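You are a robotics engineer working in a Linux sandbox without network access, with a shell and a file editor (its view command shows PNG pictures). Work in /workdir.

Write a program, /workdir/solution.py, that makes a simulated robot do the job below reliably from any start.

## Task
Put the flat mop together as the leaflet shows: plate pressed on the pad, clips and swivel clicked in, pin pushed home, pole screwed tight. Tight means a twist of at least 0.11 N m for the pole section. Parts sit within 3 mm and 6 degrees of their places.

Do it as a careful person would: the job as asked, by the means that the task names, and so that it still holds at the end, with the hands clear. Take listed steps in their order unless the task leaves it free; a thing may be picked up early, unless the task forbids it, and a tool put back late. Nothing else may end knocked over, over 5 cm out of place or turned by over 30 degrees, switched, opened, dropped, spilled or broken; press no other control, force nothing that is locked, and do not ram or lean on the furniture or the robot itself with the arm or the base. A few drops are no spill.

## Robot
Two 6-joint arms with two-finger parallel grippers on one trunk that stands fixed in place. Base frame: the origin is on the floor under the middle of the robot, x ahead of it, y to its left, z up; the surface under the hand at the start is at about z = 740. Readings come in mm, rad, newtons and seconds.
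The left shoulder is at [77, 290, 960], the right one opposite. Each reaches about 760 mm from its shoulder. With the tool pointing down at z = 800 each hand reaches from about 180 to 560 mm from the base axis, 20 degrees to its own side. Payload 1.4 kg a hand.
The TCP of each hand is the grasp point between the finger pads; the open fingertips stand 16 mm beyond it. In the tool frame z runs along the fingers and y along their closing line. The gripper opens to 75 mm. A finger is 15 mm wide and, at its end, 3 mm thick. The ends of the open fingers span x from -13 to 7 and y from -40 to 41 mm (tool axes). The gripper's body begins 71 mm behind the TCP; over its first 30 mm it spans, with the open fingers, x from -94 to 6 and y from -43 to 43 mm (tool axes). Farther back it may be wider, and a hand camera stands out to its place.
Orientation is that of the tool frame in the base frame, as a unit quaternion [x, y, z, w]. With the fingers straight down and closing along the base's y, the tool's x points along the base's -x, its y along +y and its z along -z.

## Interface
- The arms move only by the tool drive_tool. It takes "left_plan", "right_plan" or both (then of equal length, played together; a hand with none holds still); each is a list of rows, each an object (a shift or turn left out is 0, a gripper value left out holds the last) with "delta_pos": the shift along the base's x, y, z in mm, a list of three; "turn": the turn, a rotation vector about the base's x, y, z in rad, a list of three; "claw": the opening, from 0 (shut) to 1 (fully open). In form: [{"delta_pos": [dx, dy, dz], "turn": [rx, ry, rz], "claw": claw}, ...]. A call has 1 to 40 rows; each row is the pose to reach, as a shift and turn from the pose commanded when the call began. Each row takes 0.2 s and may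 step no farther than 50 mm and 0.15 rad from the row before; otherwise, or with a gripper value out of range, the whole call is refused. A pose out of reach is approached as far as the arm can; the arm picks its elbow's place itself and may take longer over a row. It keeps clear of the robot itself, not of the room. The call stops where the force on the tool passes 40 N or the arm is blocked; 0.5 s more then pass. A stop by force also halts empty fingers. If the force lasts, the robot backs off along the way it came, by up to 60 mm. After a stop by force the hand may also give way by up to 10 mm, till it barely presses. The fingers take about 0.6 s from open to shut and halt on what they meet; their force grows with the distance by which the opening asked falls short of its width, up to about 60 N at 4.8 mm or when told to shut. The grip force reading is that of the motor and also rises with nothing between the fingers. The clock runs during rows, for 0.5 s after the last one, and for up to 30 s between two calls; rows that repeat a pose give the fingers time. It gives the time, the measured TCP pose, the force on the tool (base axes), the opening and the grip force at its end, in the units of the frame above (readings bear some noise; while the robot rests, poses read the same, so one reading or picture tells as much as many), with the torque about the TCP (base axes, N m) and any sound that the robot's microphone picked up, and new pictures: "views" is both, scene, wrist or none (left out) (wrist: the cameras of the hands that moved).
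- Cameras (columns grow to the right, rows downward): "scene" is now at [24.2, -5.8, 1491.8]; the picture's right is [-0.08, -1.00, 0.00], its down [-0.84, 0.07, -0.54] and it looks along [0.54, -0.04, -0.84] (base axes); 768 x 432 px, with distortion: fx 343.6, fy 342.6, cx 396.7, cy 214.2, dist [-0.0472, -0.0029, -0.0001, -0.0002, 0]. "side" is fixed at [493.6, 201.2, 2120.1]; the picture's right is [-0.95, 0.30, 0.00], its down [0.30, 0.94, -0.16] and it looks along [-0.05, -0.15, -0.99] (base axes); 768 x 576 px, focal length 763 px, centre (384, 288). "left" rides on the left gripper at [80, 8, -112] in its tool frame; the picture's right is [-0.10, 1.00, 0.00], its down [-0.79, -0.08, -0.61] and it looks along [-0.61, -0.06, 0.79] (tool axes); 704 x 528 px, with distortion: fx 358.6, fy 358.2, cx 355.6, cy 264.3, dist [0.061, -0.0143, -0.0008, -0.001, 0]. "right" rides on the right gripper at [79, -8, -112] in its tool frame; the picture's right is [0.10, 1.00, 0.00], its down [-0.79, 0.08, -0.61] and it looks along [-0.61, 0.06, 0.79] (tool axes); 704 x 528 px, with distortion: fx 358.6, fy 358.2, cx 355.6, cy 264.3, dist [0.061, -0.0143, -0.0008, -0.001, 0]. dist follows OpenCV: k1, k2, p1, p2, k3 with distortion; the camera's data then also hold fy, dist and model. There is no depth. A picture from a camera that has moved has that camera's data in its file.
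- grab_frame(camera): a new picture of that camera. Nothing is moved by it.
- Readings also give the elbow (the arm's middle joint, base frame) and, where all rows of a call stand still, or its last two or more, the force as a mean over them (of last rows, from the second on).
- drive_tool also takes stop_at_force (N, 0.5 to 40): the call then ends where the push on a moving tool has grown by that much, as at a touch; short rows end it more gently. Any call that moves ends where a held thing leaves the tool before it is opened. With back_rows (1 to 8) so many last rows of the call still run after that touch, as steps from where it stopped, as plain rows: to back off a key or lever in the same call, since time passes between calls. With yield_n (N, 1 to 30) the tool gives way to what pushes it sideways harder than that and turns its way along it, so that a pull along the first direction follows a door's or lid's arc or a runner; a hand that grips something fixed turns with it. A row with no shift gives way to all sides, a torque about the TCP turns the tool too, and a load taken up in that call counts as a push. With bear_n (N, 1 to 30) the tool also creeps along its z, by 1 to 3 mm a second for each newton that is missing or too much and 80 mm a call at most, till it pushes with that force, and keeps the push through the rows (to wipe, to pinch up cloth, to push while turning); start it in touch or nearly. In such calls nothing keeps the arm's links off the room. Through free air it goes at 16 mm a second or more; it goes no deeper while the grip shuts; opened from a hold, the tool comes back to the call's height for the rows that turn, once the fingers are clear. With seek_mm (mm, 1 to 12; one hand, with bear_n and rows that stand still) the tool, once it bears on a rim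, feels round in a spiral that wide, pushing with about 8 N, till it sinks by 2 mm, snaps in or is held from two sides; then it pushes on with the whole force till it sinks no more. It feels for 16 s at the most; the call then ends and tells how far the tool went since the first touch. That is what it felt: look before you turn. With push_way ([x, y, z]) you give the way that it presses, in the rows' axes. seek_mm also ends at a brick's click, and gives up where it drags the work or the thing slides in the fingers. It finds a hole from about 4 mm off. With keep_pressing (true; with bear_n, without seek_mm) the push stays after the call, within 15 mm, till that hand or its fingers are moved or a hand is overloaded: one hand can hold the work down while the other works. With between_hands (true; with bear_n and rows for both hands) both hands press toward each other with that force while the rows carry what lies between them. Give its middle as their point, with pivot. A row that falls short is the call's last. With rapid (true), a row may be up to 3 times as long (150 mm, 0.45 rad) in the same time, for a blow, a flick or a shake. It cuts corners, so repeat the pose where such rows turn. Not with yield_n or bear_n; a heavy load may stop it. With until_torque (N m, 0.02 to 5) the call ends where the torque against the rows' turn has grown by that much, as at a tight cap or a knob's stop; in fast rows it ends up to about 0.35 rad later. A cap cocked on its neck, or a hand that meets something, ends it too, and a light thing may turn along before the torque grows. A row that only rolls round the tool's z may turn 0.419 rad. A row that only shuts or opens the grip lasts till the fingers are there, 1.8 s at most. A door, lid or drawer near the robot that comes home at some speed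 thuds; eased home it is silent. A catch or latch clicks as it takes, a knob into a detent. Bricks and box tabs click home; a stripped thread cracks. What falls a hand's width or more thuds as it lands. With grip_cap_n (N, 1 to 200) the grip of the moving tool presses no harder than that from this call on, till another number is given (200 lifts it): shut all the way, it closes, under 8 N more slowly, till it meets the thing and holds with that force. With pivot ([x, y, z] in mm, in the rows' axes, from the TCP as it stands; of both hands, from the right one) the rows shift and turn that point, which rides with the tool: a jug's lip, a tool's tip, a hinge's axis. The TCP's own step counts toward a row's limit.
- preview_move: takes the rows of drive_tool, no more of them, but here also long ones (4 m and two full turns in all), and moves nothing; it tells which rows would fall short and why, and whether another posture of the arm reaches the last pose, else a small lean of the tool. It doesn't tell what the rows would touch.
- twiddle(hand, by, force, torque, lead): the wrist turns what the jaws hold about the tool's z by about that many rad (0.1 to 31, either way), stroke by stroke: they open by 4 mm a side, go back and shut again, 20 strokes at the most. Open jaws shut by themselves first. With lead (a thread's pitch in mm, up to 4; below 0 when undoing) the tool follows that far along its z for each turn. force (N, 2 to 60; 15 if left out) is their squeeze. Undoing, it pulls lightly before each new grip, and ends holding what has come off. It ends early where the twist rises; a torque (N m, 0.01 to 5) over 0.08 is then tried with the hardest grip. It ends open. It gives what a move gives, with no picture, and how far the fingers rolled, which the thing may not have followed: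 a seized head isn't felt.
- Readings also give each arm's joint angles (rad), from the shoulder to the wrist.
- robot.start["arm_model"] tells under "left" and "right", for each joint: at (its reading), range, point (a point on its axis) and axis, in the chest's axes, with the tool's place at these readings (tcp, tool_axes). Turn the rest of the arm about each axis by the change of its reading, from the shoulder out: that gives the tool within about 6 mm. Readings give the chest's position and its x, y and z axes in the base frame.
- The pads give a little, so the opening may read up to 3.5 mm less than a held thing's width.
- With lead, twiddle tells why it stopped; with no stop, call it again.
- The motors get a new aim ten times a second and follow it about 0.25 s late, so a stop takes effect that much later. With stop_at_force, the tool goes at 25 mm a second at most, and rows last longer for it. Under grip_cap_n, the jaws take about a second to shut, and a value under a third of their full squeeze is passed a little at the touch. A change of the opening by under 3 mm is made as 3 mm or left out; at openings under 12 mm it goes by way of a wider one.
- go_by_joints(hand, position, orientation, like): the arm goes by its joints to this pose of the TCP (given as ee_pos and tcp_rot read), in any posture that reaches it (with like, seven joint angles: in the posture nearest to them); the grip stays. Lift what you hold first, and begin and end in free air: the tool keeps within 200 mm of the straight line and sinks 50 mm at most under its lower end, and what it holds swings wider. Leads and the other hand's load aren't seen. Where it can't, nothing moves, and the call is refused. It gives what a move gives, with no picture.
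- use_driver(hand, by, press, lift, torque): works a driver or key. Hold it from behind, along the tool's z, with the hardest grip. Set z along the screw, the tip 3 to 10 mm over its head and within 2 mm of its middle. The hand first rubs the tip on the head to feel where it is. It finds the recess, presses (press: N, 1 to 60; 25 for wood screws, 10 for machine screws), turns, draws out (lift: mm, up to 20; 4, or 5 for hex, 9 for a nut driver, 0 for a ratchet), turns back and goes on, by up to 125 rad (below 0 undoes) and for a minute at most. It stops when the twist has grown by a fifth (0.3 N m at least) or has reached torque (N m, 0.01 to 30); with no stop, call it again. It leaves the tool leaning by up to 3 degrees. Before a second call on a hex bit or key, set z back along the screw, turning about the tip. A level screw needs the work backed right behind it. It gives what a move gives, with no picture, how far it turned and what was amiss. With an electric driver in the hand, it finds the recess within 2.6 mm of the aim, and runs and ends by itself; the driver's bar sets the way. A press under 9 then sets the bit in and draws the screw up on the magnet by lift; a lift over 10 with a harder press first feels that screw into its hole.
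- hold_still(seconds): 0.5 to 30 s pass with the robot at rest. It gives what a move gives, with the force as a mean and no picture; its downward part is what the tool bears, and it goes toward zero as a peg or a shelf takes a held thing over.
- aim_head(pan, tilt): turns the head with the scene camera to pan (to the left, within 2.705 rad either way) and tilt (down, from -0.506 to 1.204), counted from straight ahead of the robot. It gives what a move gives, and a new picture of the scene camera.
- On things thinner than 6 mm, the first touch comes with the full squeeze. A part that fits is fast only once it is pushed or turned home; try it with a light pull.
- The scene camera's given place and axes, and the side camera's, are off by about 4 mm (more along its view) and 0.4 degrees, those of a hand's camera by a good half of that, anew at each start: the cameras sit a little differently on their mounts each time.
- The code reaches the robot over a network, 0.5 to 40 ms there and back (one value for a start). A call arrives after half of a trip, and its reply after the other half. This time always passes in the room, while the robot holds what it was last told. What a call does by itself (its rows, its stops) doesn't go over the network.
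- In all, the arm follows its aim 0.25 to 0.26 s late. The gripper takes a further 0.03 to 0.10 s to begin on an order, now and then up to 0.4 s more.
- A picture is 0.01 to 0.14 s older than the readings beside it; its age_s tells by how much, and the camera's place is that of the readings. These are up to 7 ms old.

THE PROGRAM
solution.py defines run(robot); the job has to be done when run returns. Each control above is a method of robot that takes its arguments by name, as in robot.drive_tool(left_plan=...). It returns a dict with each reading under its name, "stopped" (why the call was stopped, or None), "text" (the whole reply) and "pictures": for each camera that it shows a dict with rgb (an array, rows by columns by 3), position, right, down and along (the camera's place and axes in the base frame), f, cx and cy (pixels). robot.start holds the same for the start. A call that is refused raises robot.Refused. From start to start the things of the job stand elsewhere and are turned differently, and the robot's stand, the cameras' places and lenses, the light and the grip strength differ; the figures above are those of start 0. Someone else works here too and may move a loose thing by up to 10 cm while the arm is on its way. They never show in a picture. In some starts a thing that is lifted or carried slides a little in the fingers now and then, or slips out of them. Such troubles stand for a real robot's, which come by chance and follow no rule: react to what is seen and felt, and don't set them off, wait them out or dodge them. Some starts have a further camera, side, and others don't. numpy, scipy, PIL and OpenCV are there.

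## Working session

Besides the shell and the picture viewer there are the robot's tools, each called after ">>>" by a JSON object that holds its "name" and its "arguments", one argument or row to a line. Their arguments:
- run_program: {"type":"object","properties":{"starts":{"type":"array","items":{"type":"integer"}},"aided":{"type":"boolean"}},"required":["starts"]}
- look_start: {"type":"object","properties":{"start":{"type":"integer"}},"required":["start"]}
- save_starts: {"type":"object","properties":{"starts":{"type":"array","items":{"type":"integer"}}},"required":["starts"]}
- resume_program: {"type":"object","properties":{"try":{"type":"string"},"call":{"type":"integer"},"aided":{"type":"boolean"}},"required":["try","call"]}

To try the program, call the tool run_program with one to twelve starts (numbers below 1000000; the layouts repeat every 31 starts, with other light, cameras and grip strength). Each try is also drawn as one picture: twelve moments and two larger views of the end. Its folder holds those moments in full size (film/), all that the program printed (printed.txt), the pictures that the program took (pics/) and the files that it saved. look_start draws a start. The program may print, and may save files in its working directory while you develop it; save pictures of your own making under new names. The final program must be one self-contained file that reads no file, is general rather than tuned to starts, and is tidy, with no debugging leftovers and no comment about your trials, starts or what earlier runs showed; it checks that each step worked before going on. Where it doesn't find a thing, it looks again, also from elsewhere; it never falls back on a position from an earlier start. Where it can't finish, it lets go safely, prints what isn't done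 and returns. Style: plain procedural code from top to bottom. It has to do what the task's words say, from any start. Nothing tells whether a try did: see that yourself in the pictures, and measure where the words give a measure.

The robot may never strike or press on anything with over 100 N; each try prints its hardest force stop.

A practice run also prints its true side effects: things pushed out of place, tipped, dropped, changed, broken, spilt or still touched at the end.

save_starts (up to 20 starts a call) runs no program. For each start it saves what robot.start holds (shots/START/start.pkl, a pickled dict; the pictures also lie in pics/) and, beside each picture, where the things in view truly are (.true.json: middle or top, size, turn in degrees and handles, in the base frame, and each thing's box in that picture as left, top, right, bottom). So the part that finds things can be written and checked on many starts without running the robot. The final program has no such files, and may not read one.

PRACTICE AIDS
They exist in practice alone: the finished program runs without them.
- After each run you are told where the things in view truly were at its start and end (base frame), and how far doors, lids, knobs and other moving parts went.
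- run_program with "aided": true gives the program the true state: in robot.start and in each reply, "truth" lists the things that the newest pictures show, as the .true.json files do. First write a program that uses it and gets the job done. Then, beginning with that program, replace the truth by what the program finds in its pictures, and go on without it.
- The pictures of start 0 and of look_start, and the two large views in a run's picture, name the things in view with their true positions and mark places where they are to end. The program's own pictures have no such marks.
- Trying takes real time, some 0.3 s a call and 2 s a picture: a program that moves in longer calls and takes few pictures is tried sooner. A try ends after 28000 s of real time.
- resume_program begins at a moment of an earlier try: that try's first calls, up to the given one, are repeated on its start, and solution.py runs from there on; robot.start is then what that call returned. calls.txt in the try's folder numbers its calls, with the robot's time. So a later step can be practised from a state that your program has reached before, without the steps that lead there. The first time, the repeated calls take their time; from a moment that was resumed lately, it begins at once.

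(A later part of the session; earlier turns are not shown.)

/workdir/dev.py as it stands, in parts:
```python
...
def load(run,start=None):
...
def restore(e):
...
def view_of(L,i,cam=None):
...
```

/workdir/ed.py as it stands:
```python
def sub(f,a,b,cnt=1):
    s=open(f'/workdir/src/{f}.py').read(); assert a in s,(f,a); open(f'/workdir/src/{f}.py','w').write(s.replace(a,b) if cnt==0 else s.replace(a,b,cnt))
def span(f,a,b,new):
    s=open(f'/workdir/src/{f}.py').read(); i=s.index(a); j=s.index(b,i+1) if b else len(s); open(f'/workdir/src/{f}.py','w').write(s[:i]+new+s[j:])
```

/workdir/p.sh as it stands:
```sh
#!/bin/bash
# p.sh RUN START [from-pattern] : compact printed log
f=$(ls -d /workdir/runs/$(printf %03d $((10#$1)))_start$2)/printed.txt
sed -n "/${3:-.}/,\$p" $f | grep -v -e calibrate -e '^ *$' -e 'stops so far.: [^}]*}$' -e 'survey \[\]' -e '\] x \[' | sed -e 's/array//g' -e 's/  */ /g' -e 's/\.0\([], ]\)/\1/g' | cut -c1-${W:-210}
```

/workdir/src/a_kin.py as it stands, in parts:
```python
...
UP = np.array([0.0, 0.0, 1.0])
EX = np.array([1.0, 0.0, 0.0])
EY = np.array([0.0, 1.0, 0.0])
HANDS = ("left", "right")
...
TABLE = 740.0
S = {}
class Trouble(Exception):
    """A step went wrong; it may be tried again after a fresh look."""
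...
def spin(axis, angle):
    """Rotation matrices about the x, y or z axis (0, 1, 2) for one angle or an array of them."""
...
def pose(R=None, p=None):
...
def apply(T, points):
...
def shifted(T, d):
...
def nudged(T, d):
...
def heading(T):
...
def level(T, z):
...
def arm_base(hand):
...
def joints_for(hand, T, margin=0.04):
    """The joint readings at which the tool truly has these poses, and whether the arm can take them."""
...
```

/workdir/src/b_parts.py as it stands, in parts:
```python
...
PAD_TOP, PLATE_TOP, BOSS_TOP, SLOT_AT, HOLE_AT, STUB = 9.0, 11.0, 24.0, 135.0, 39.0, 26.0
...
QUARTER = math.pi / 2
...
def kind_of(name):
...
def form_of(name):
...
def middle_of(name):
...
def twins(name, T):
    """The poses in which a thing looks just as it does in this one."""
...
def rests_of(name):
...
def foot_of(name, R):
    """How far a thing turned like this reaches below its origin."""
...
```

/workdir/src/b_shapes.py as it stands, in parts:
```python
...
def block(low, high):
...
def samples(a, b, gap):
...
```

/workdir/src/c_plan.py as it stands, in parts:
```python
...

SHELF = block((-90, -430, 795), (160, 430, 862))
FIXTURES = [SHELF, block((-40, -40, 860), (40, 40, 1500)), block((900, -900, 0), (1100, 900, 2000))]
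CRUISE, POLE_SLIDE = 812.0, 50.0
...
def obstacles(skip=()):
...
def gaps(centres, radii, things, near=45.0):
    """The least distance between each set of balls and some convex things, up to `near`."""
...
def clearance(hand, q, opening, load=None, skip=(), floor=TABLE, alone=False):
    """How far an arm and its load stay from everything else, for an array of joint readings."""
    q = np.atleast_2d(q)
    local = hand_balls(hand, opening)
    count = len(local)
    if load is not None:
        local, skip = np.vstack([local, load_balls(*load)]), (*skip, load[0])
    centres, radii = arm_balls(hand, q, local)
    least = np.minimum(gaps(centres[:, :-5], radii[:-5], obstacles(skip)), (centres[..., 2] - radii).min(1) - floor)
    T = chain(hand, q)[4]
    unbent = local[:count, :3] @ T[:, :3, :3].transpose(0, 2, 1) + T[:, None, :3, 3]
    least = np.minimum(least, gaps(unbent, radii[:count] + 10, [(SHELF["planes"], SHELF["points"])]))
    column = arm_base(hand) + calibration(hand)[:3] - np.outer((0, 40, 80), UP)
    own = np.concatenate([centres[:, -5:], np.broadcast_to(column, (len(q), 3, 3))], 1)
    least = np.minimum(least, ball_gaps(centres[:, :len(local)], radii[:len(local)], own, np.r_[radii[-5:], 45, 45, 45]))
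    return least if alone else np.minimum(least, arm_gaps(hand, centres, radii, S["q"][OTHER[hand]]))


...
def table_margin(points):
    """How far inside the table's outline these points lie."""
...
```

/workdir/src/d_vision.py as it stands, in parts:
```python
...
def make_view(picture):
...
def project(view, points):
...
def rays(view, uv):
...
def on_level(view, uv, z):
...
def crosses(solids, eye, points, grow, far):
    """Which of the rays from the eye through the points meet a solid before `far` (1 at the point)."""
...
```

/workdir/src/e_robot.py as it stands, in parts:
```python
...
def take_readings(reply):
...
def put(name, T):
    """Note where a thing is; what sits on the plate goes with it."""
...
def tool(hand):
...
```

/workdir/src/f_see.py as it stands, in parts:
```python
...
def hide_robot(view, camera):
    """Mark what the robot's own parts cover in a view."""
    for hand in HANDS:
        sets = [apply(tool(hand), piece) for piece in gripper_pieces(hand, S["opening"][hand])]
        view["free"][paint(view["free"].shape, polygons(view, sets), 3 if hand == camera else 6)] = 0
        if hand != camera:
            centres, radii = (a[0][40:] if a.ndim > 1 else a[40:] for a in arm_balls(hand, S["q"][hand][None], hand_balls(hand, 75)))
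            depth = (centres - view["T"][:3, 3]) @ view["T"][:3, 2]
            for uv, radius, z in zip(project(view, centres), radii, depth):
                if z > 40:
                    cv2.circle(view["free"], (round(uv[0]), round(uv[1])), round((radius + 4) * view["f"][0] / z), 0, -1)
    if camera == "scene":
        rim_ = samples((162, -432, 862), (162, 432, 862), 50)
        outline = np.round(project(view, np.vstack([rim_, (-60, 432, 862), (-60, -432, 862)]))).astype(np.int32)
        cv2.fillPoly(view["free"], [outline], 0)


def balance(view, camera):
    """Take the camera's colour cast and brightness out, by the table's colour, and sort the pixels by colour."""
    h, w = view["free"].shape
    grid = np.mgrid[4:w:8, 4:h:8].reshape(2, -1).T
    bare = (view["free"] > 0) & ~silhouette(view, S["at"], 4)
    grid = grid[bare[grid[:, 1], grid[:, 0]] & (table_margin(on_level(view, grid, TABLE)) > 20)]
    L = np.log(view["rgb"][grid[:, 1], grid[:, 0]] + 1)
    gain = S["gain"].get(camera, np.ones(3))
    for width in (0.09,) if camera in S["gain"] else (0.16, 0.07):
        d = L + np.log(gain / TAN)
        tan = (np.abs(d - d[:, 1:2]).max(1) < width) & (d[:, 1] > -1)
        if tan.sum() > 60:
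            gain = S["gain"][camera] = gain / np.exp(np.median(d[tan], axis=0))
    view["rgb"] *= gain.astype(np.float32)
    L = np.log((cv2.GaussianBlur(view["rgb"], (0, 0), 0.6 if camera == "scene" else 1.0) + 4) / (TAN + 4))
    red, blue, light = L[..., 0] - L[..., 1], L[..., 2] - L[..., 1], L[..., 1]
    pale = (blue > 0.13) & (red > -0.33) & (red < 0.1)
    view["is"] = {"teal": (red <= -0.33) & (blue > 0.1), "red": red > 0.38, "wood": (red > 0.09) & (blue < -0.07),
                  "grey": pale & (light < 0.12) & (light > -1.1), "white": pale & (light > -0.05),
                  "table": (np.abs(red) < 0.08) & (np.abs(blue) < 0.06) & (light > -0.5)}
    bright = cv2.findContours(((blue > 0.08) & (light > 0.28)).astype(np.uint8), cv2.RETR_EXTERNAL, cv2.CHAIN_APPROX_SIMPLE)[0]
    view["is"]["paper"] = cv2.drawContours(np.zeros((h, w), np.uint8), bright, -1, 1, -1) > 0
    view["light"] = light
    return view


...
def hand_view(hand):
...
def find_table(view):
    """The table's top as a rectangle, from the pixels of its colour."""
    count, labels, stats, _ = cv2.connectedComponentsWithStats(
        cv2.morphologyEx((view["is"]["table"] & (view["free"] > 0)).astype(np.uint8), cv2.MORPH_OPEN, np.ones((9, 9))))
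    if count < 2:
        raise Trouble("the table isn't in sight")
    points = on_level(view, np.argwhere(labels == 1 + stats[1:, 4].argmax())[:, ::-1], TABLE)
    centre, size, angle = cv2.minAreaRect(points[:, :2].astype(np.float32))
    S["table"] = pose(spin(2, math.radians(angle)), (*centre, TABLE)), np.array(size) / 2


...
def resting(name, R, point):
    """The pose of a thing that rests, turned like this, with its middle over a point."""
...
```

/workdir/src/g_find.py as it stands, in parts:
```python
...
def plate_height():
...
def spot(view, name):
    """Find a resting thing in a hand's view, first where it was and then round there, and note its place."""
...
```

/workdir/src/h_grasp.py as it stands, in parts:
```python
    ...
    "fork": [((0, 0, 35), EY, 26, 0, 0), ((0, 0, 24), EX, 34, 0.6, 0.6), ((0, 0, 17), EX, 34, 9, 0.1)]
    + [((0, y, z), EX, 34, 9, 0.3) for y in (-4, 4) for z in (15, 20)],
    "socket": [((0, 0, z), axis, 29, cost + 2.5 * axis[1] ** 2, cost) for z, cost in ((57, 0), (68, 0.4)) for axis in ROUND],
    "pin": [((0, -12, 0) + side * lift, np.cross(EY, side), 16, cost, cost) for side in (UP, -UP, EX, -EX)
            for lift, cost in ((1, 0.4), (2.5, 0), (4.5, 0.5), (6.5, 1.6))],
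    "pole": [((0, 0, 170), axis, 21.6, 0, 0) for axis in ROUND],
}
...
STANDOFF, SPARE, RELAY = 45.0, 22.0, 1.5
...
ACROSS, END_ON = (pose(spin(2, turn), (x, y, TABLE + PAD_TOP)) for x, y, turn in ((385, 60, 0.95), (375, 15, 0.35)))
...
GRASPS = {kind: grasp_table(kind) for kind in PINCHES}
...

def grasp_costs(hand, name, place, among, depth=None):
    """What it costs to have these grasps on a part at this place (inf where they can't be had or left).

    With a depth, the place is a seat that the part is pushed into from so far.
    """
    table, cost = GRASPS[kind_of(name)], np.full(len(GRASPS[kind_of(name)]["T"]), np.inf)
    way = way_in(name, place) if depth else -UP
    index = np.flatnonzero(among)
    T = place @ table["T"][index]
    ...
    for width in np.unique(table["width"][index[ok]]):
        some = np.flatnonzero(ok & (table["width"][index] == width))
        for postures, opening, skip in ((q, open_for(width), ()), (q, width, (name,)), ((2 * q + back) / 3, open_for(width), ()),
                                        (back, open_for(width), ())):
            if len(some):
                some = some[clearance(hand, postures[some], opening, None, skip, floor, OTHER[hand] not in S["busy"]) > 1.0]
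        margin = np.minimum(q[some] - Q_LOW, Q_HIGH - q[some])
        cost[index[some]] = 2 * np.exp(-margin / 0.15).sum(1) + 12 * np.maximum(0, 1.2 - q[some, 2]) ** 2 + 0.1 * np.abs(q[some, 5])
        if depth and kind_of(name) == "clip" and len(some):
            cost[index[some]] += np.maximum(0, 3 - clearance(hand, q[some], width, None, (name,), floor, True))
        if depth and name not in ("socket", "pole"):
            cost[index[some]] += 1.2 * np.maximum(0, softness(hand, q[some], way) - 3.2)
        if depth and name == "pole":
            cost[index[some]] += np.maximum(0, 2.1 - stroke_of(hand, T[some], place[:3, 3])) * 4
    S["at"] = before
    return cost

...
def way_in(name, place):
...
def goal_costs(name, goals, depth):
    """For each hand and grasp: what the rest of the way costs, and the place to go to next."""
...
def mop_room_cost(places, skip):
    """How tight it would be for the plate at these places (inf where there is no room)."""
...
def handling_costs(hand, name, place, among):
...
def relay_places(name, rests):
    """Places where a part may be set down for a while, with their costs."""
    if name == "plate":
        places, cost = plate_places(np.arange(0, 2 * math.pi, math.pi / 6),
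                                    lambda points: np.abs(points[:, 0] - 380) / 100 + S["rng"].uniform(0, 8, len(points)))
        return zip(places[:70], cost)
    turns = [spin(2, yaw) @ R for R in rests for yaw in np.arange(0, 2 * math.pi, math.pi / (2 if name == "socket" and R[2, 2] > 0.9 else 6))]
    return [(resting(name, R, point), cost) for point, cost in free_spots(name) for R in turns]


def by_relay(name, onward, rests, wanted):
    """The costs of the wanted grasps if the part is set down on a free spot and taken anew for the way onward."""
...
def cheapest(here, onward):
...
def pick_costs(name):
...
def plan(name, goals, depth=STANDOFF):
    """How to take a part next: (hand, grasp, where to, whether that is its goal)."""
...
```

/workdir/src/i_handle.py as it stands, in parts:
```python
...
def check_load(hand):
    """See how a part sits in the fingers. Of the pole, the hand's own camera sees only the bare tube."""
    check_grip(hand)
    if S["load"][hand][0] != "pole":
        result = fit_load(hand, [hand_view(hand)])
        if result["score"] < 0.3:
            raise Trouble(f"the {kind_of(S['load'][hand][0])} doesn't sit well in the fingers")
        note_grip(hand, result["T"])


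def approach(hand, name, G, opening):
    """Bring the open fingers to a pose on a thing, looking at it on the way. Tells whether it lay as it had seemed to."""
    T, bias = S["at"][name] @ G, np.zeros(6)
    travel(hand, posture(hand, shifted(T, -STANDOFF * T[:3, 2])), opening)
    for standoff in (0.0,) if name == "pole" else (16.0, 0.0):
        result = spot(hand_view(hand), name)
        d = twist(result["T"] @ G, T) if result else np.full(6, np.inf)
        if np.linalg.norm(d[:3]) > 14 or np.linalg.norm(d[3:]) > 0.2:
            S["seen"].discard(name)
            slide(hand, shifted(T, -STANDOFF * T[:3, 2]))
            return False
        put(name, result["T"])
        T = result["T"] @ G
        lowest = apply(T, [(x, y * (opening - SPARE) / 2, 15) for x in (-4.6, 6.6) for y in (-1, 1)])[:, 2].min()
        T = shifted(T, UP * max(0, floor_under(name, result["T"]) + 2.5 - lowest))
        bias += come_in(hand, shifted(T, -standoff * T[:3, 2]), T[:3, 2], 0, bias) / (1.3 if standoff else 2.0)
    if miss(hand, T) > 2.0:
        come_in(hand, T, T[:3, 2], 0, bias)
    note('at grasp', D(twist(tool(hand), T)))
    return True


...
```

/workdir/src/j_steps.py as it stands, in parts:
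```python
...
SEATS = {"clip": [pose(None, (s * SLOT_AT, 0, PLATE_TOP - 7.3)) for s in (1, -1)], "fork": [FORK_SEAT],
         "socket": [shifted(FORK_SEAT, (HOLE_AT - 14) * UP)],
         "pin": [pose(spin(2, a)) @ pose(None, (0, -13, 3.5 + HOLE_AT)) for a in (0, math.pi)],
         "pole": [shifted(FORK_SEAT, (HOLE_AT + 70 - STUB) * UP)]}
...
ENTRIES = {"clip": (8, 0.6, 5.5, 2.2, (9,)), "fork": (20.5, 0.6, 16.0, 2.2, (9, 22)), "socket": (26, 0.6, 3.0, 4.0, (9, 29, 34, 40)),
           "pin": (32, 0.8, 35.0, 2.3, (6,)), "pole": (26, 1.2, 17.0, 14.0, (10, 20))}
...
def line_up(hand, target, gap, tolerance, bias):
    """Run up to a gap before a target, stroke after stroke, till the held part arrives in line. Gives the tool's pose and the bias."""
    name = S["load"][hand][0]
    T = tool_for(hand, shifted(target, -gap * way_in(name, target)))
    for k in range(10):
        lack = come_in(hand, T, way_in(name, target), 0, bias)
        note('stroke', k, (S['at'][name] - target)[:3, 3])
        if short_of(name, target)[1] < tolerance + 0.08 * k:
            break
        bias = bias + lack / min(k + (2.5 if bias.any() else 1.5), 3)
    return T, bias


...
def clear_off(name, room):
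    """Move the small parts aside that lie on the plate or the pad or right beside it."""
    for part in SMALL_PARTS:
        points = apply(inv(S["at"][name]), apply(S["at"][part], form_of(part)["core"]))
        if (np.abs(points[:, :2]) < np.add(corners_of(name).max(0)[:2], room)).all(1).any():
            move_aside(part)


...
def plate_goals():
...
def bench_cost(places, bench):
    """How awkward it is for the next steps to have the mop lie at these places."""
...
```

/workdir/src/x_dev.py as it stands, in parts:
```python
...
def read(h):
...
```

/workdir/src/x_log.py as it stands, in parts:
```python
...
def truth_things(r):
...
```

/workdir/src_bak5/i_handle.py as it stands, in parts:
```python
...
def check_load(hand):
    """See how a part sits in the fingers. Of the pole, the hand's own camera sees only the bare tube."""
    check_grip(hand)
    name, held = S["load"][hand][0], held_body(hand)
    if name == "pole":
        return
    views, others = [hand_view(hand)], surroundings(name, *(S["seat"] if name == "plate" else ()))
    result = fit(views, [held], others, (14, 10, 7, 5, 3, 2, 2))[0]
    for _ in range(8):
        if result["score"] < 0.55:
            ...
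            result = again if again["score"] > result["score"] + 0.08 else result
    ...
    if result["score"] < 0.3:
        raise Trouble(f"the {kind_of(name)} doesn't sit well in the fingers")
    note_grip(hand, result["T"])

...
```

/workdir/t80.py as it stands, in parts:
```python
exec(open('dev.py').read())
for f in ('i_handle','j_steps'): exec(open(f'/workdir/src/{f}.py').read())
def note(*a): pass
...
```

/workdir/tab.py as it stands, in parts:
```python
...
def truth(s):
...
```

View /workdir/v/a.png

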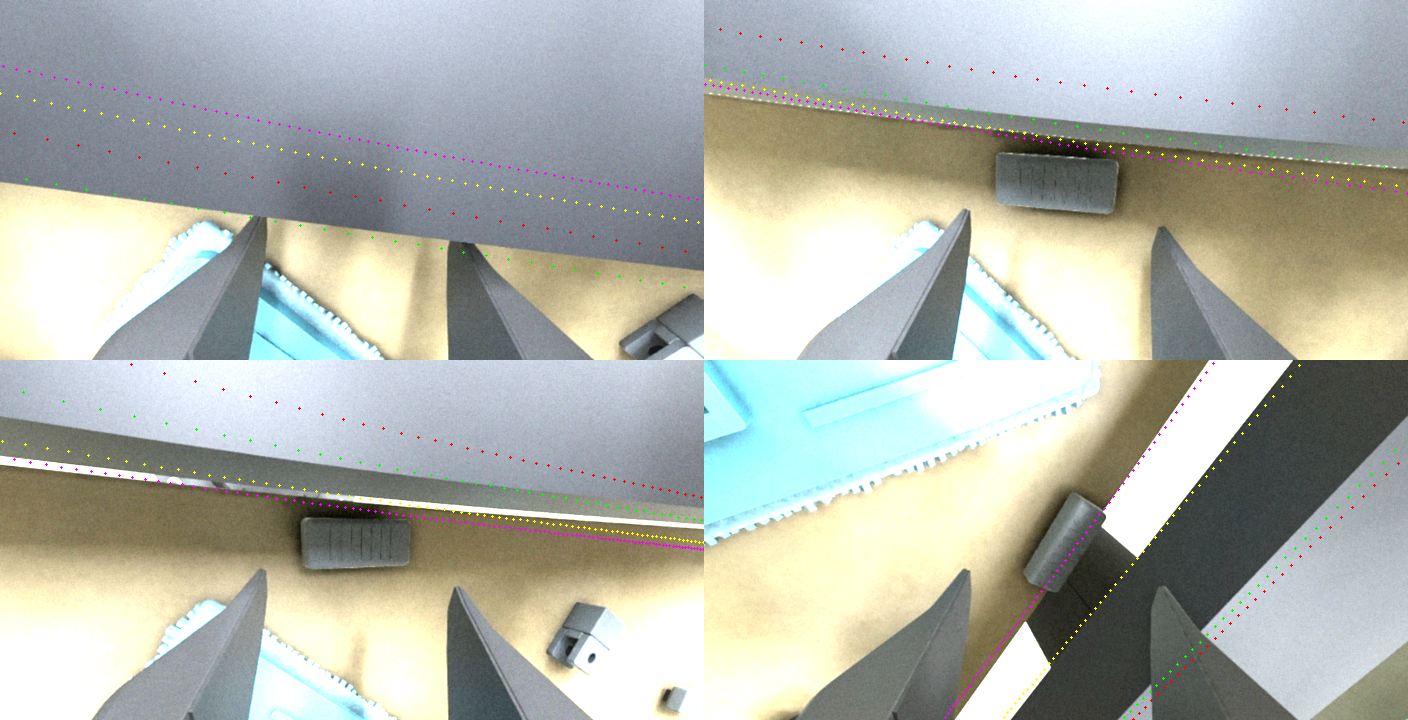

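```bash
cd /workdir && cat > e1.py <<'EOF'
from ed import *
sub('c_plan', '''SHELF = block((-90, -430, 795), (160, 430, 862))
''', '''# The shelf that carries the arms, and the room round it that the robot itself keeps its hands out of.
SHELF, KEEP_OUT = block((-90, -430, 795), (166, 430, 862)), block((-100, -440, 785), (170, 440, 872))
''')
sub('c_plan', '''gaps(unbent, radii[:count] + 10, [(SHELF["planes"], SHELF["points"])]))''', '''gaps(unbent, radii[:count], [(KEEP_OUT["planes"], KEEP_OUT["points"])]))''')
sub('f_see', '''    points = on_level(view, np.argwhere(labels == 1 + stats[1:, 4].argmax())[:, ::-1], TABLE)
''', '''    pieces = 1 + np.flatnonzero(stats[1:, 4] > 0.06 * stats[1:, 4].max())
    points = on_level(view, np.argwhere(np.isin(labels, pieces))[:, ::-1], TABLE)
''')
sub('f_see', '''    if camera == "scene":
        rim_ = samples((162, -432, 862), (162, 432, 862), 50)
        outline = np.round(project(view, np.vstack([rim_, (-60, 432, 862), (-60, -432, 862)]))).astype(np.int32)
        cv2.fillPoly(view["free"], [outline], 0)
''', '''    h, w = view["free"].shape
    pixels, eye = np.mgrid[2:h:4, 2:w:4].reshape(2, -1).T[:, ::-1], view["T"][:3, 3]
    shelf = crosses([SHELF], eye, eye + rays(view, pixels), 2.0, np.inf).reshape(len(range(2, h, 4)), -1)
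    view["free"][cv2.resize(shelf.view(np.uint8), (w, h), interpolation=cv2.INTER_NEAREST) > 0] = 0
''')
sub('h_grasp', '''    + [((0, y, z), EX, 34, 9, 0.3) for y in (-4, 4) for z in (15, 20)],''', '''    + [((0, y, z), EX, 34, 9, 0.3) for y in (-4, 4) for z in (15, 20)] + [((0, y, 25.5), UP, 51, 9, 2.0) for y in (-8, 8)],''')
sub('h_grasp', '''(4.5, 0.5), (6.5, 1.6))],''', '''(4.5, 0.5), (6.5, 1.6))]
    + [((0, 5.6, 0) + side * lift, EY, 52.5, 9, cost) for side in (UP, -UP, EX, -EX) for lift, cost in ((2, 3.0), (3.5, 3.5))],''')
EOF
PYTHONPATH=. python3 e1.py; cat > t83.py <<'EOF'
exec(open('dev.py').read())
import time
for run,sts in ((43,range(14,26)),(41,(1,2,4,5,6,7,8,9,10,11,12,13))):
  for st in sts:
    L=load(run,st); i=[k for k,e in enumerate(L[:8]) if 'scene' in e['pictures'] and e['call']=='grab_frame'][0]
    t=time.time(); v=view_of(L,i,'scene'); find_table(v); T,h=S['table']; P=apply(T,[(a*h[0],c*h[1],0) for a in (-1,1) for c in (-1,1)])[:,:2]
    T,h=L[20]['S']['table']; Q=apply(T,[(a*h[0],c*h[1],0) for a in (-1,1) for c in (-1,1)])[:,:2]
    print(st,P.min(0).round(),P.max(0).round(),'old',Q.min(0).round(),Q.max(0).round(),round(time.time()-t,2))
EOF
python3 t83.py
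```

```text
14 [ 175. -744.] [870. 618.] old [ 165. -744.] [860. 139.] 0.05
15 [ 206. -826.] [930. 557.] old [ 208. -822.] [928. 555.] 0.05
16 [ 248. -611.] [960. 753.] old [ 250. -611.] [960. 753.] 0.05
17 [ 251. -834.] [973. 549.] old [ 252. -835.] [972. 548.] 0.04
18 [ 161. -713.] [867. 657.] old [ 161. -712.] [865. 655.] 0.04
19 [ 163. -667.] [856. 698.] old [ 160. -668.] [853. 697.] 0.04
20 [ 250. -795.] [955. 551.] old [ 247. -796.] [953. 553.] 0.04
21 [ 203. -770.] [915. 603.] old [ 202. -770.] [915. 603.] 0.04
22 [ 304. -704.] [1022.  659.] old [ 304. -705.] [1021.  659.] 0.04
23 [ 157. -663.] [861. 708.] old [ 159. -662.] [863. 707.] 0.05
24 [ 202. -598.] [914. 767.] old [ 202. -598.] [911. 766.] 0.04
25 [ 242. -616.] [960. 753.] old [ 245. -614.] [958. 751.] 0.04
1 [ 162. -806.] [841. 545.] old [ 160. -805.] [843. 546.] 0.04
2 [ 193. -662.] [919. 712.] old [ 193. -663.] [919. 712.] 0.04
4 [ 179. -606.] [865. 749.] old [ 166. -605.] [862. 748.] 0.04
5 [ 242. -667.] [972. 710.] old [ 238. -668.] [973. 711.] 0.04
6 [ 202. -814.] [917. 557.] old [ 202. -813.] [915. 556.] 0.04
7 [ 248. -656.] [962. 712.] old [ 249. -655.] [960. 711.] 0.04
8 [ 287. -706.] [1008.  661.] old [ 290. -704.] [1001.  659.] 0.03
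9 [ 205. -661.] [916. 707.] old [ 207. -660.] [915. 705.] 0.05
10 [ 198. -662.] [906. 697.] old [ 198. -660.] [904. 697.] 0.04
11 [ 159. -819.] [859. 549.] old [ 156. -819.] [858. 550.] 0.04
12 [ 211. -619.] [921. 742.] old [ 211. -620.] [924. 743.] 0.05
13 [ 162. -763.] [866. 601.] old [ 160. -766.] [868. 602.] 0.06
```

```bash
cd /workdir && cat > t84.py <<'EOF'
exec(open('t80.py').read().split("if __name__")[0])
L=load(43,18); restore(L[267]); S['busy']=set(); S['seat']={}; S['load']={h:None for h in HANDS}
S['x']=S['x']*0+np.r_[np.tile(np.r_[np.zeros(11),S['x'][11:14]],2),0,0,0]
import sys
xs=(180,195,210,230,260,300,520,560,600,640,680,720,760)
for name,r in [(a.split(':')[0],int(a.split(':')[1])) for a in sys.argv[1:]]:
    print(name,r,'   ',' '.join('%3d'%x for x in xs))
    for y in (0,100,200,300,400,500,600):
        row=[]
        for x in xs:
            n=0
            for yaw in np.arange(0,360,30)+7:
                S['at']={}; S['at']={name:resting(name,spin(2,math.radians(yaw))@rests_of(name)[r],np.array([x,-y,750.]))}
                here=pick_costs(name)[0]
                n+=min(c.min() for c in here.values())<99
            row.append(n)
        print('   y=%4d '%y,' '.join('%3s'%('.' if n==12 else n) for n in row),flush=True)
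EOF
(timeout 550 python3 t84.py clip1:0 fork:0 > o1.txt 2>&1 &) ; timeout 550 python3 t84.py pin:0 socket:0 socket:1 > o2.txt 2>&1; sleep 5; cat o1.txt o2.txt
```

```text
clip1 0     180 195 210 230 260 300 520 560 600 640 680 720 760
   y=   0   10   .   .   .   .   .   .   .   .   .   4   0   0
   y= 100   10   .   .   .   .   .   .   .   .   .   8   0   0
   y= 200   10   .   .   .   .   .   .   .   .   .   .   8   0
   y= 300   10   .   .   .   .   .   .   .   .   .   .   8   0
   y= 400   10   .   .   .   .   .   .   .   .   .   .   8   0
   y= 500    .   .   .   .   .   .   .   .   .   .   .   4   0
   y= 600    .   .   .   .   .   .   .   .   .   .   4   0   0
fork 0     180 195 210 230 260 300 520 560 600 640 680 720 760
   y=   0    9   .   .   .   .   .   .   .   .   .   5   0   0
   y= 100    9   .   .   .   .   .   .   .   .   .   9   2   0
   y= 200    7   .   .   .   .   .   .   .   .   .   .   8   0
   y= 300    7   .   .   .   .   .   .   .   .   .   .   9   1
   y= 400    9   .   .   .   .   .   .   .   .   .   .   8   0
   y= 500    .   .   .   .   .   .   .   .   .   .   .   3   0
   y= 600    .   .   .   .   .   .   .   .   .   .   3   0   0
pin 0     180 195 210 230 260 300 520 560 600 640 680 720 760
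   y=   0    9   .   .   .   .   .   .   .   .   .   3   0   0
   y= 100    9   .   .   .   .   .   .   .   .   .   9   2   0
   y= 200    9   .   .   .   .   .   .   .   .   .   .   6   1
   y= 300    9   .   .   .   .   .   .   .   .   .   .   9   1
   y= 400    9   .   .   .   .   .   .   .   .   .   .   8   0
   y= 500    .   .   .   .   .   .   .   .   .   .   9   2   0
   y= 600    .   .   .   .   .   .   .   .   .   9   1   0   0
socket 0     180 195 210 230 260 300 520 560 600 640 680 720 760
   y=   0    0   .   .   .   .   .   .   .   .   .   .   .   0
   y= 100    0   .   .   .   .   .   .   .   .   .   .   .   .
   y= 200    0   .   .   .   .   .   .   .   .   .   .   .   .
   y= 300    0   .   .   .   .   .   .   .   .   .   .   .   .
   y= 400    0   .   .   .   .   .   .   .   .   .   .   .   .
   y= 500    .   .   .   .   .   .   .   .   .   .   .   .   .
   y= 600    .   .   .   .   .   .   .   .   .   .   .   .   0
socket 1     180 195 210 230 260 300 520 560 600 640 680 720 760
   y=   0    5   8   9   .   .   .   .   .  11   9   4   0   0
   y= 100    5   7  10   .   .   .   .   .   9   9   5   2   0
   y= 200    5   8  10   .   .   .   .   .  10  10   6   4   1
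   y= 300    5   8  10   .   .   .   .   .  10   9   7   5   2
   y= 400    6   9  11   .   .   .   .   .  10   8   8   4   2
   y= 500    .   .   .   .   .   .   .  10  10   7   5   2   0
   y= 600    .   .   .   .   .   .  10   8   7   5   2   0   0
```

```bash
cd /workdir && ls shots | tr '\n' ' '; ls shots/14 shots/14/pics; cat tab.py | head -20; sed -n 1,75p src/e_robot.py
```

```text
0 1 10 11 12 13 14 15 16 17 18 19 2 20 21 22 23 24 25 26 27 28 29 3 30 4 5 6 7 8 9 shots/14:
pics
start.pkl

shots/14/pics:
000_left.json
000_left.png
000_left.true.json
000_right.json
000_right.png
000_right.true.json
000_scene.json
000_scene.png
000_scene.true.json
000_side.json
000_side.png
000_side.true.json
import json,glob,pickle,sys
def truth(s):
    T={}
    for f in glob.glob(f'/workdir/shots/{s}/pics/*.true.json'):
        for t in json.load(open(f))['things']:
            T[(t['name'],tuple(t['centre']))]=t
    return [T[k] for k in sorted(T)]
if __name__=='__main__':
  ab={'end clip':'clip','hinge pin':'pin','mop leaflet':'leaf','mop pad':'pad','mop parts holder':'hold','mop plate':'plate','pole section':'pole','pole socket':'SOCK','swivel fork':'fork'}
  for s in range(31):
    o=f'{s:2d} '
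    for t in truth(s):
        if t['name'] in('mop leaflet','mop parts holder'): continue
        c=t['centre']
        o+=f"{ab[t['name']]}({c[0]:.0f},{c[1]:.0f}"+(f",{c[2]:.0f},t{t['tilt']}" if t['name']=='pole socket' or (t['tilt'] not in (0,90)) else '')+(f",y{t['yaw']:.0f}" if t['name'] in('mop pad','mop plate') else '')+") "
    print(o)


# ---------------------------------------------------------------- moving the arms
# The arms are commanded by joint angles, which are turned into rows of the nominal tool pose.


def call(control, **arguments):
    try:
        reply = getattr(S["robot"], control)(**arguments)
    except S["robot"].Refused as refusal:
        raise Trouble(f"a move was refused ({refusal})") from None
    take_readings(reply)
    return reply


def read_pose(reply, hand):
    return pose(Rotation.from_quat(reply[hand + "_tcp_rot"]).as_matrix(), reply[hand + "_ee_pos"])


def take_readings(reply):
    for hand in HANDS:
        if hand + "_ee_pos" in reply:
            S["read"][hand] = read_pose(reply, hand)
            S["q"][hand] = (np.delete(reply[hand + "_joint angles"], 2) + nominal_joints(hand, S["read"][hand])[0]) / 2
            S["opening"][hand] = reply[hand + "_opening"]
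            S["force"][hand] = np.array(reply[hand + "_contact_force"])
            S["torque"][hand] = np.array(reply[hand + "_wrist_torque"])
            if S["load"][hand]:
                put(S["load"][hand][0], tool(hand) @ S["load"][hand][1])
    S["sounds"] += [str(reply["heard"])] if reply.get("heard") else []


def put(name, T):
    """Note where a thing is; what sits on the plate goes with it."""
    S["at"][name] = T
    if name == "plate":
        for part, seat in S["seat"].items():
            S["at"][part] = T @ seat


def holder_of(name):
    return next((hand for hand in HANDS if S["load"][hand] and S["load"][hand][0] == name), None)


def tool(hand):
    return tool_at(hand, S["q"][hand])


def send(plans, preview=False, **options):
    """Play joint rows {hand: (rows, opening)}. The fingers move during the last rows; an opening of None holds the grip."""
    length = max(len(rows) for rows, _ in plans.values())
    for first in range(0, length, 40):
        arguments, ends = {}, {}
        for hand, (rows, opening) in plans.items():
            part = np.asarray(rows)[np.minimum(np.arange(first, min(first + 40, length)), len(rows) - 1)]
            steps = [twist(T, S["aim"][hand]) for T in chain(hand, part)[4]]
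            grip = {} if opening is None else {"claw": float(np.clip(opening / 75, 0, 1))}
            arguments[hand + "_plan"] = [{"delta_pos": d[:3].tolist(), "turn": d[3:].tolist(), **(grip if k >= length - 7 else {})}
                                         for k, d in enumerate(steps, first)]
            ends[hand] = part[-1]
        if (preview or len(S["busy"]) > 1) and any("would fall short" in key for key in call("preview_move", **arguments)):
            raise Trouble("an arm would meet the robot or its limits")
        reply = call("drive_tool", **arguments, **options)
        short = [str(value) for key, value in reply.items() if "out of reach" in key]
        for hand in plans:
            S["cmd"][hand] = S["q"][hand] if reply["stopped"] or short else ends[hand]
            S["aim"][hand] = chain(hand, S["cmd"][hand])[4]
        if reply["stopped"] or short:
            S["adrift"].update(plans)
            raise Trouble(reply["stopped"] or short[0])


def timed(hand, path, speed):
    """Rows that follow a joint path from the present command at `speed` mm a row, easing in and out."""
    path = np.vstack([S["cmd"][hand], path])
```

```bash
cd /workdir && cat > dry.py <<'EOF'
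# plan-level dry run over layouts: python3 dry.py first last nmoves
exec(open('t80.py').read().split("if __name__")[0])
from tab import truth
import sys,time
L=load(43,18); BASE=L[267]
def setup(st,seed):
    restore(BASE); S['busy']=set(); S['seat']={}; S['load']={h:None for h in HANDS}; S['upset']=set(); S['at']={}
    S['x']=np.r_[np.tile(np.r_[np.zeros(11),S['x'][11:14]],2),0,0,0]; S['rng']=np.random.default_rng(seed)
    s=pickle.load(open(f'shots/{st}/start.pkl','rb')); S['gain']={}
    v=make_view(s['pictures']['scene']); q=dict(S['q']); take_readings(s); hide_robot(v,'scene'); S['q']=q
    find_table(balance(v,'scene'))
    tr=truth(st); at=truth_things({'truth':tr})
    for t in tr:
        if t['name']=='pole socket' and t['tilt']>30: at['socket']=resting('socket',spin(2,math.radians(t['yaw']))@spin(0,QUARTER),np.array(t['centre']))
    if 'holder' not in at: at['holder']=pose(at['pole'][:3,:3],np.r_[at['pole'][:2,3],TABLE])@pose(None,(-40,0,0))
    if 'leaflet' in at: at['leaflet'][2,3]=TABLE
    else: at['leaflet']=pose(spin(2,-QUARTER),(at['pad'][0,3]+240,at['pad'][1,3],TABLE))
    at['pin']=resting('pin',at['pin'][:3,:3],apply(at['pin'],middle_of('pin')))
    S['at']=at
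def shove(name,rng):
    for _ in range(200):
        a,r=rng.uniform(0,6.28),rng.uniform(30,100); T=shifted(S['at'][name],(r*math.cos(a),r*math.sin(a),0)); T[2,3]=TABLE+foot_of(name,T[:3,:3])
        P=apply(T,form_of(name)['core'])
        if table_margin(P).min()>8 and gaps(P[None],np.zeros(len(P)),obstacles((name,)))[0]>6 and min(np.linalg.norm((T[:3,3]-arm_base(h))[:2]) for h in HANDS)<640:
            put(name,T); return
def dfetch(name,goals,depth,log):
    for n in range(5):
        hand,grasp,place,last=plan(name,goals(),depth)
        if last: log.append(f'{name}{n or ""}'); return place
        put(name,place)
    raise Trouble('loop '+name)
def daside(name,log):
    here,good=pick_costs(name)
    cost,hand,grasp,place=cheapest(here,by_relay(name,{},[np.eye(3)],good))
    if not np.isfinite(cost): cost,hand,grasp,place=cheapest(here,by_relay(name,{},rests_of(name),good))
    if not np.isfinite(cost): raise Trouble('aside '+name)
    put(name,place); log.append('aside-'+name)
def dready(bench,slack):
    places=np.array([pose(spin(2,a+half)@bench[:3,:3],bench[:3,3]+(x,y,0)) for x in range(-45,136,15) for y in range(-140,101,20) for a in (-0.3,-0.15,0,0.15,0.3,0.6) for half in (0,math.pi)])
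    cost=bench_cost(places,bench)
    if bench_cost(S['at']['plate'][None],bench)[0]>cost.min()+slack: put('plate',places[cost.argmin()])
    return cost.min()
def dry(st,seed,moves):
    setup(st,seed); rng=np.random.default_rng(seed); log=[]
    for name in rng.choice(['plate','pad','socket','pin','fork','clip1','clip2'],moves,replace=False): shove(name,rng)
    globals()['move_aside']=lambda n: daside(n,log)
    try:
        clear_off('plate',8); clear_off('pad',12)
        put('plate',dfetch('plate',plate_goals,STANDOFF,log)); S['seat']['pad']=pose(None,-PAD_TOP*UP)
        for name in ('clip1','clip2','fork','socket','pin','pole'):
            c=dready(ACROSS if kind_of(name)=='clip' else END_ON,15 if name=='pole' else 4)
            if name in('clip1','fork'): log.append(f'b{c:.1f}')
            taken=[s[:3,3] for s in S['seat'].values()]
            seats=[T for seat in SEATS[kind_of(name)] if name in('pin','pole','socket') or all(np.linalg.norm(seat[:3,3]-p)>1 for p in taken) for T in twins(name,seat)]
            short=12*(name=='pin'); depth=ENTRIES[kind_of(name)][0]+POLE_SLIDE*(name=='pole')
            goals=lambda: [shifted(T,-short*way_in(name,T)) for T in S['at']['plate']@seats]
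            g=dfetch(name,goals,depth+30-short,log)
            S['seat'][name]=seats[np.abs(np.array(goals())-g).sum((1,2)).argmin()]; put('plate',S['at']['plate'])
        return True,log
    except Trouble as e:
        n=[k for k in S['at'] if kind_of(k) in str(e) and k not in S['seat']]
        return False,log+['FAIL '+str(e)]+[f"{k}{S['at'][k][:2,3].round()} {np.degrees(heading(S['at'][k])):.0f}" for k in n]
if __name__=='__main__':
    a,b,moves,seed=map(int,sys.argv[1:5])
    for st in range(a,b):
        t=time.time(); ok,log=dry(st,seed*100+st,moves); print(st,' '.join(log),round(time.time()-t),flush=True)
EOF
(timeout 560 python3 dry.py 0 16 0 0 > o1.txt 2>&1 &) ; timeout 560 python3 dry.py 16 31 0 0 > o2.txt 2>&1; sleep 15; cat o1.txt o2.txt | cut -c1-200
```

```text
0 aside-socket plate b3.1 clip1 clip2 b1.2 fork2 socket pin pole 16
1 plate b2.9 clip1 clip2 b1.0 fork1 socket pin1 pole 9
2 aside-socket plate b0.0 clip1 clip2 b0.5 fork1 socket pin1 pole 9
3 plate b3.2 clip1 clip2 b3.6 fork2 socket pin1 pole 19
4 plate b0.7 clip1 clip2 b0.8 fork2 socket pin pole 16
5 aside-socket plate b0.6 clip1 clip2 b2.3 fork2 socket pin pole 13
6 aside-socket plate b3.4 clip1 clip2 b0.6 fork1 socket pin1 pole 8
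7 plate b0.4 clip1 clip2 b1.9 fork1 socket pin pole 6
8 plate b2.7 clip1 clip2 b4.1 fork2 socket pin1 pole 16
9 plate b1.1 clip1 clip2 b2.8 fork1 socket pin1 pole 9
10 plate b0.0 clip1 clip2 b0.5 fork1 socket1 pin1 pole 10
11 aside-socket plate b2.8 clip1 clip21 b1.0 fork2 socket pin pole 18
12 FAIL aside socket socket[388. -14.] -97 0
13 plate b4.2 clip1 clip2 b5.2 fork1 socket pin pole 6
14 plate b1.1 clip1 clip2 b3.6 fork1 socket pin1 pole 10
15 plate b1.9 clip1 clip21 b1.0 fork2 socket1 pin pole 19
16 plate b0.2 clip1 clip2 b1.4 fork1 socket pin1 pole 8
17 aside-socket plate b7.7 clip1 clip2 b3.1 fork2 socket pin pole 15
18 plate b3.0 clip1 clip2 b0.8 fork2 socket pin1 pole 21
19 aside-socket plate b0.4 clip1 clip21 b1.2 fork1 socket pin pole 11
20 plate b0.9 clip1 clip21 b5.0 fork2 socket pin1 pole 19
21 plate b5.1 clip1 clip2 b1.0 fork1 socket pin1 pole 7
22 plate b0.9 clip1 clip2 b0.5 fork2 socket pin pole 15
23 FAIL the plate can't be taken as it lies plate[219. 121.] -86 1
24 aside-socket plate b0.5 clip1 clip2 b0.8 fork2 socket pin pole 16
25 plate b0.2 clip1 clip2 b1.5 fork2 socket pin1 pole 17
26 aside-socket plate b0.0 clip1 clip2 b0.7 fork2 socket pin1 pole 20
27 plate b0.3 clip1 clip2 b1.7 fork2 socket pin1 pole 16
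28 plate b2.4 clip1 clip2 b1.8 fork1 socket pin pole 5
29 plate b0.0 clip1 clip2 b1.2 fork1 socket pin1 pole 8
30 plate b0.0 clip1 clip2 b0.8 fork1 socket pin pole 6
```

```bash
cd /workdir && cat > t85.py <<'EOF'
exec(open('dry.py').read().split("if __name__=='__main__':\n    a,b")[0])
setup(23,0)
here,good=pick_costs('plate'); tb=GRASPS['plate']
for h in HANDS:
    for k in np.flatnonzero(good[h])[::3]:
        T=S['at']['plate']@tb['T'][k]; print(h,k,tb['width'][k],T[:3,2].round(2),T[:3,0].round(2),np.degrees(joints_for(h,T)[0]).round(),round(here[h][k],2))
g=goal_costs('plate',plate_goals(),STANDOFF); print({h:(np.isfinite(g[h][0]).sum(),g[h][0].min()) for h in HANDS})
pl=list(relay_places('plate',None)); print(len(pl),[(p[:2,3].round().tolist(),round(np.degrees(heading(p))),round(c,1)) for p,c in pl[:14]])
print([int(sum(np.isfinite(handling_costs(h,'plate',p,good[h])).sum() for h in HANDS)) for p,c in pl])
print([int(sum(np.isfinite(g[h][0]+handling_costs(h,'plate',p,np.isfinite(g[h][0]))).sum() for h in HANDS)) for p,c in pl])
EOF
python3 t85.py | cut -c1-900
```

```text
left 128 48.6 [-0.17 -0.01 -0.98] [-0.98 -0.07  0.17] [ 37.  28. 128.  33.  83.  40.] 0.11
left 131 48.6 [-0.42 -0.03 -0.91] [-0.9  -0.06  0.42] [ 32.  39. 115.  47.  75.  34.] 0.09
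left 134 48.6 [-0.64 -0.04 -0.77] [-0.76 -0.05  0.64] [ 29.  53. 102.  62.  69.  27.] 0.35
left 418 48.6 [-0.34 -0.02 -0.94] [-0.94 -0.07  0.34] [ 34.  35. 119.  42.  78.  36.] 0.39
left 421 48.6 [-0.57 -0.04 -0.82] [-0.82 -0.06  0.57] [ 30.  48. 106.  57.  71.  29.] 0.52
left 705 48.6 [-0.26 -0.02 -0.97] [-0.96 -0.07  0.26] [ 35.  31. 123.  38.  81.  38.] 0.79
left 708 48.6 [-0.5  -0.03 -0.87] [-0.86 -0.06  0.5 ] [ 31.  43. 111.  52.  73.  31.] 0.82
right 128 48.6 [-0.17 -0.01 -0.98] [-0.98 -0.07  0.17] [61. 62. 61. 62. 82. 57.] 0.49
right 416 48.6 [-0.17 -0.01 -0.98] [-0.98 -0.07  0.17] [61. 62. 60. 63. 82. 57.] 0.8
right 704 48.6 [-0.17 -0.01 -0.98] [-0.98 -0.07  0.17] [61. 62. 60. 63. 82. 57.] 1.2
{'left': (118, 0.13499009022704678), 'right': (100, 0.510846718472626)}
2 [([240.0, -300.0], 90, 6.5), ([240.0, -300.0], -90, 13.9)]
[0, 0]
[40, 40]
```

```bash
cd /workdir && cat >> t85.py <<'EOF'
for h in HANDS:
  for goal in plate_goals():
    for k in (128,129):
        T=goal@tb['T'][k]; q,ok=joints_for(h,T,0.07); print(h,k,np.degrees(q).round(),ok,joints_for(h,shifted(T,-45*T[:3,2]),0.02)[1],joints_for(h,shifted(T,45*UP),0.02)[1],g[h][0][k])
EOF
python3 t85.py | tail -8
```

```text
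left 128 [33. 73. 38. 78. 85. 33.] True False True inf
left 129 [32. 85. 14. 93. 82. 31.] False False False inf
left 128 [  45.   40.  102.   31.   97. -136.] False False False inf
left 129 [  46.   39.  107.   24.  101. -135.] False False False inf
right 128 [37. 84. 14. 89. 84. 36.] False False False inf
right 129 [36. 85. 14. 92. 81. 35.] False False False inf
right 128 [  49.   45.   92.   36.   98. -132.] False False False inf
right 129 [  50.   44.   97.   29.  102. -131.] False False False inf
```

```bash
cd /workdir && cat > e1.py <<'EOF'
from ed import *
sub('h_grasp', '''        return zip(places[:70], cost)
''', '''        T = level(S["at"]["plate"], plate_height())
        near = np.array([nudged(T, d) for d in S["rng"].uniform((-70, -70, 0, 0, 0, -0.4), (70, 70, 0, 0, 0, 0.4), (600, 6))])
        near_cost = mop_room_cost(near, ("plate",)) + np.abs(near[:, 0, 3] - 380) / 50
        return [*zip(places[:60], cost), *((near[k], near_cost[k]) for k in np.argsort(near_cost)[:25] if np.isfinite(near_cost[k]))]
''')
EOF
PYTHONPATH=. python3 e1.py; python3 dry.py 23 24 0 0; sed -i "s/if t\['name'\]=='pole socket' and t\['tilt'\]>30: at\['socket'\]=.*/if t['name']=='pole socket' and t['tilt']>30: at['socket']=pose(None,(380,-200,TABLE))/" dry.py
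(timeout 560 python3 dry.py 0 16 7 1 > o1.txt 2>&1 &) ; timeout 560 python3 dry.py 16 31 7 1 > o2.txt 2>&1; sleep 15; cat o1.txt o2.txt | cut -c1-200
```

```text
23 plate1 b1.6 clip1 clip2 b4.3 fork1 socket pin pole 6
0 plate b8.4 clip1 clip2 b3.0 fork2 socket pin pole 13
1 plate b5.0 clip1 clip2 b3.1 fork1 socket pin1 pole 7
2 plate b1.2 clip1 clip21 b1.0 fork1 socket pin1 pole 12
3 plate b2.0 clip1 clip21 b3.6 fork2 socket pin1 pole 22
4 plate b0.1 clip1 clip2 b0.8 fork2 socket pin pole 17
5 plate b1.0 clip1 clip2 b5.6 fork1 socket pin pole 6
6 plate b4.8 clip1 clip2 b0.9 fork1 socket pin1 pole 9
7 plate b0.3 clip1 clip2 b1.9 fork1 socket1 pin1 pole 9
8 plate b1.5 clip1 clip2 b3.9 fork2 socket pin1 pole 15
9 plate b0.2 clip1 clip2 b0.6 fork1 socket pin1 pole 7
10 plate b0.0 clip1 clip2 b0.5 fork1 socket1 pin1 pole 8
11 aside-socket aside-clip1 plate b4.2 clip1 clip21 b1.0 fork2 socket pin pole 20
12 plate b0.1 clip1 clip2 b0.5 fork1 socket pin pole 6
13 plate b2.7 clip1 clip2 b5.2 fork1 socket FAIL the pin can't be taken as it lies pin[ 379. -404.] 109 5
14 aside-clip1 plate b1.5 clip1 clip2 b3.6 fork2 socket pin1 pole 20
15 aside-fork aside-clip2 plate b0.9 clip1 clip2 b1.0 fork2 socket pin pole 18
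16 aside-clip1 plate b0.2 clip1 clip2 b1.4 fork1 socket pin pole 5
17 aside-pin plate b5.8 clip1 clip2 b4.4 fork2 socket pin pole 15
18 plate1 b3.5 clip1 clip2 b0.8 fork2 socket FAIL the pin can't be taken as it lies pin[ 167. -104.] -161 20
19 plate b1.4 clip1 clip21 b3.0 fork1 socket pin pole 11
20 plate b2.4 clip1 clip21 b4.5 fork2 socket pin1 pole 21
21 aside-fork plate b2.7 clip1 clip2 b0.6 fork socket pin1 pole 7
22 plate1 b4.0 clip1 clip2 b0.5 fork2 socket pin pole 18
23 plate b2.5 clip1 clip2 b3.6 fork1 socket pin pole 6
24 aside-fork plate b5.1 clip1 clip2 b1.5 fork2 socket pin1 pole 17
25 plate b0.1 clip1 clip2 b1.5 fork2 socket pin1 pole 15
26 aside-socket plate b0.8 clip1 clip2 b0.7 fork2 socket pin pole 18
27 plate b0.3 clip1 clip2 b1.7 fork2 socket pin1 pole 17
28 plate b1.3 clip1 clip2 b1.8 fork1 socket pin1 pole 8
29 plate b0.0 clip1 clip2 b1.2 fork1 socket pin1 pole 8
30 plate b0.0 clip1 clip2 b0.8 fork1 socket pin pole 6
```

```bash
cd /workdir && cat > e1.py <<'EOF'
from ed import *
sub('h_grasp', '''        if depth and kind_of(name) == "clip" and len(some):''', '''        cost[index[some]] += 3.0 * behind_shelf(hand, shifted(T[some], -STANDOFF * T[some, :3, 2]), place[:3, 3])
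        if depth and kind_of(name) == "clip" and len(some):''')
sub('h_grasp', '''def grasp_costs(hand''', '''def behind_shelf(hand, T, point):
    """Whether the robot's shelf hides a point from a hand's camera, for an array of tool poses."""
    return crosses([SHELF], point, (T @ S["mount"][hand])[:, :3, 3], 4.0, 1.0)


def grasp_costs(hand''')
sub('i_handle', '''    if S["load"][hand][0] != "pole":
        result = fit_load''', '''    name = S["load"][hand][0]
    if name != "pole" and not behind_shelf(hand, tool(hand)[None], S["at"][name][:3, 3])[0]:
        result = fit_load''')
sub('i_handle', '''            raise Trouble(f"the {kind_of(S['load'][hand][0])} doesn't sit well in the fingers")''', '''            raise Trouble(f"the {kind_of(name)} doesn't sit well in the fingers")''')
sub('i_handle', '''        result = spot(hand_view(hand), name)
        d = twist''', '''        hidden = behind_shelf(hand, tool(hand)[None], S["at"][name][:3, 3])[0]
        result = {"T": S["at"][name]} if hidden else spot(hand_view(hand), name)
        d = twist''')
EOF
PYTHONPATH=. python3 e1.py; cat > t86.py <<'EOF'
exec(open('t80.py').read().split("if __name__")[0])
L=load(43,14); restore(L[89]); T,h=S['table']
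i=[k for k,e in enumerate(L[:8]) if 'scene' in e['pictures'] and e['call']=='grab_frame'][0]; find_table(view_of(L,i,'scene')); tb=S['table']
restore(L[89]); S['table']=tb
seats=[T for s in SEATS['clip'] for T in twins('clip1',s)]
hand,g,place,last=plan('clip1',list(S['at']['plate']@np.array(seats)),38)
T=S['at']['clip1']@GRASPS['clip']['T'][g]; print(hand,last,T[:3,2],T[:3,0],GRASPS['clip']['width'][g],behind_shelf(hand,np.array([T,shifted(T,-45*T[:3,2])]),S['at']['clip1'][:3,3]))
for i in (88,93,98,100,102):
    v=view_of(L,i); S['table']=tb; S['seen'].add('clip1'); r=spot(v,'clip1'); print(i,r and (r['score'],r['count'],r['T'][:3,3]))
EOF
python3 t86.py;  W=220 ./p.sh 43 15 | grep -v "adrift\|afresh\|stroke" | awk -F'[[ ]' '($2>=296 && $2<320)' | head -20;
```

```text
right True [-0.34 -0.03 -0.94] [-0.94 -0.08  0.34] 62 [ True False]
88 (0.42230788454789, 44.34232787752845, array([189.83, -68.45, 740.29]))
93 (0.5651630901876243, 45.21304721500995, array([187.43, -68.67, 742.18]))
98 None
100 (0.6656722713616239, 55.9164707943764, array([187.17, -67.58, 741.08]))
102 (0.4615528033705337, 48.46304435390604, array([190.3 , -68.03, 741.35]))
[297 t=510] REPLY drive_tool None {'heard': 'snap'}
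[297 t=510] press 15 [-1.8 1.4 16.2] ['snap']
[301 t=514] STEP socket set in the fork
[306 t=526] spot socket (0.83, 118, 0.87, ([ 0.62, 2.73, -1.01, -0.27, -0.52, 44.55]))
[306 t=526] plan socket right relay 29 tilts [40.46 40. ] [350. 200. 740.]
[308 t=531] spot socket (0.65, 84, 9, ([-0.67, 1.45, 1.07, 0.25, 0.22, -0.16]))
[310 t=534] spot socket (0.59, 61, 9, ([-0.04, -0.33, -0.41, -0.27, 0.19, -0.45]))
[311 t=538] at grasp [-1.56 0.51 0.96 0.33 0.24 -0.14]
[314 t=541] load socket 0.71 45 [ 0.09 0.25 -0.26 -0.07 0.04 0.02]
[314 t=541] TROUBLE no clear way for the right arm
[317 t=551] route 882 10 40 5
```

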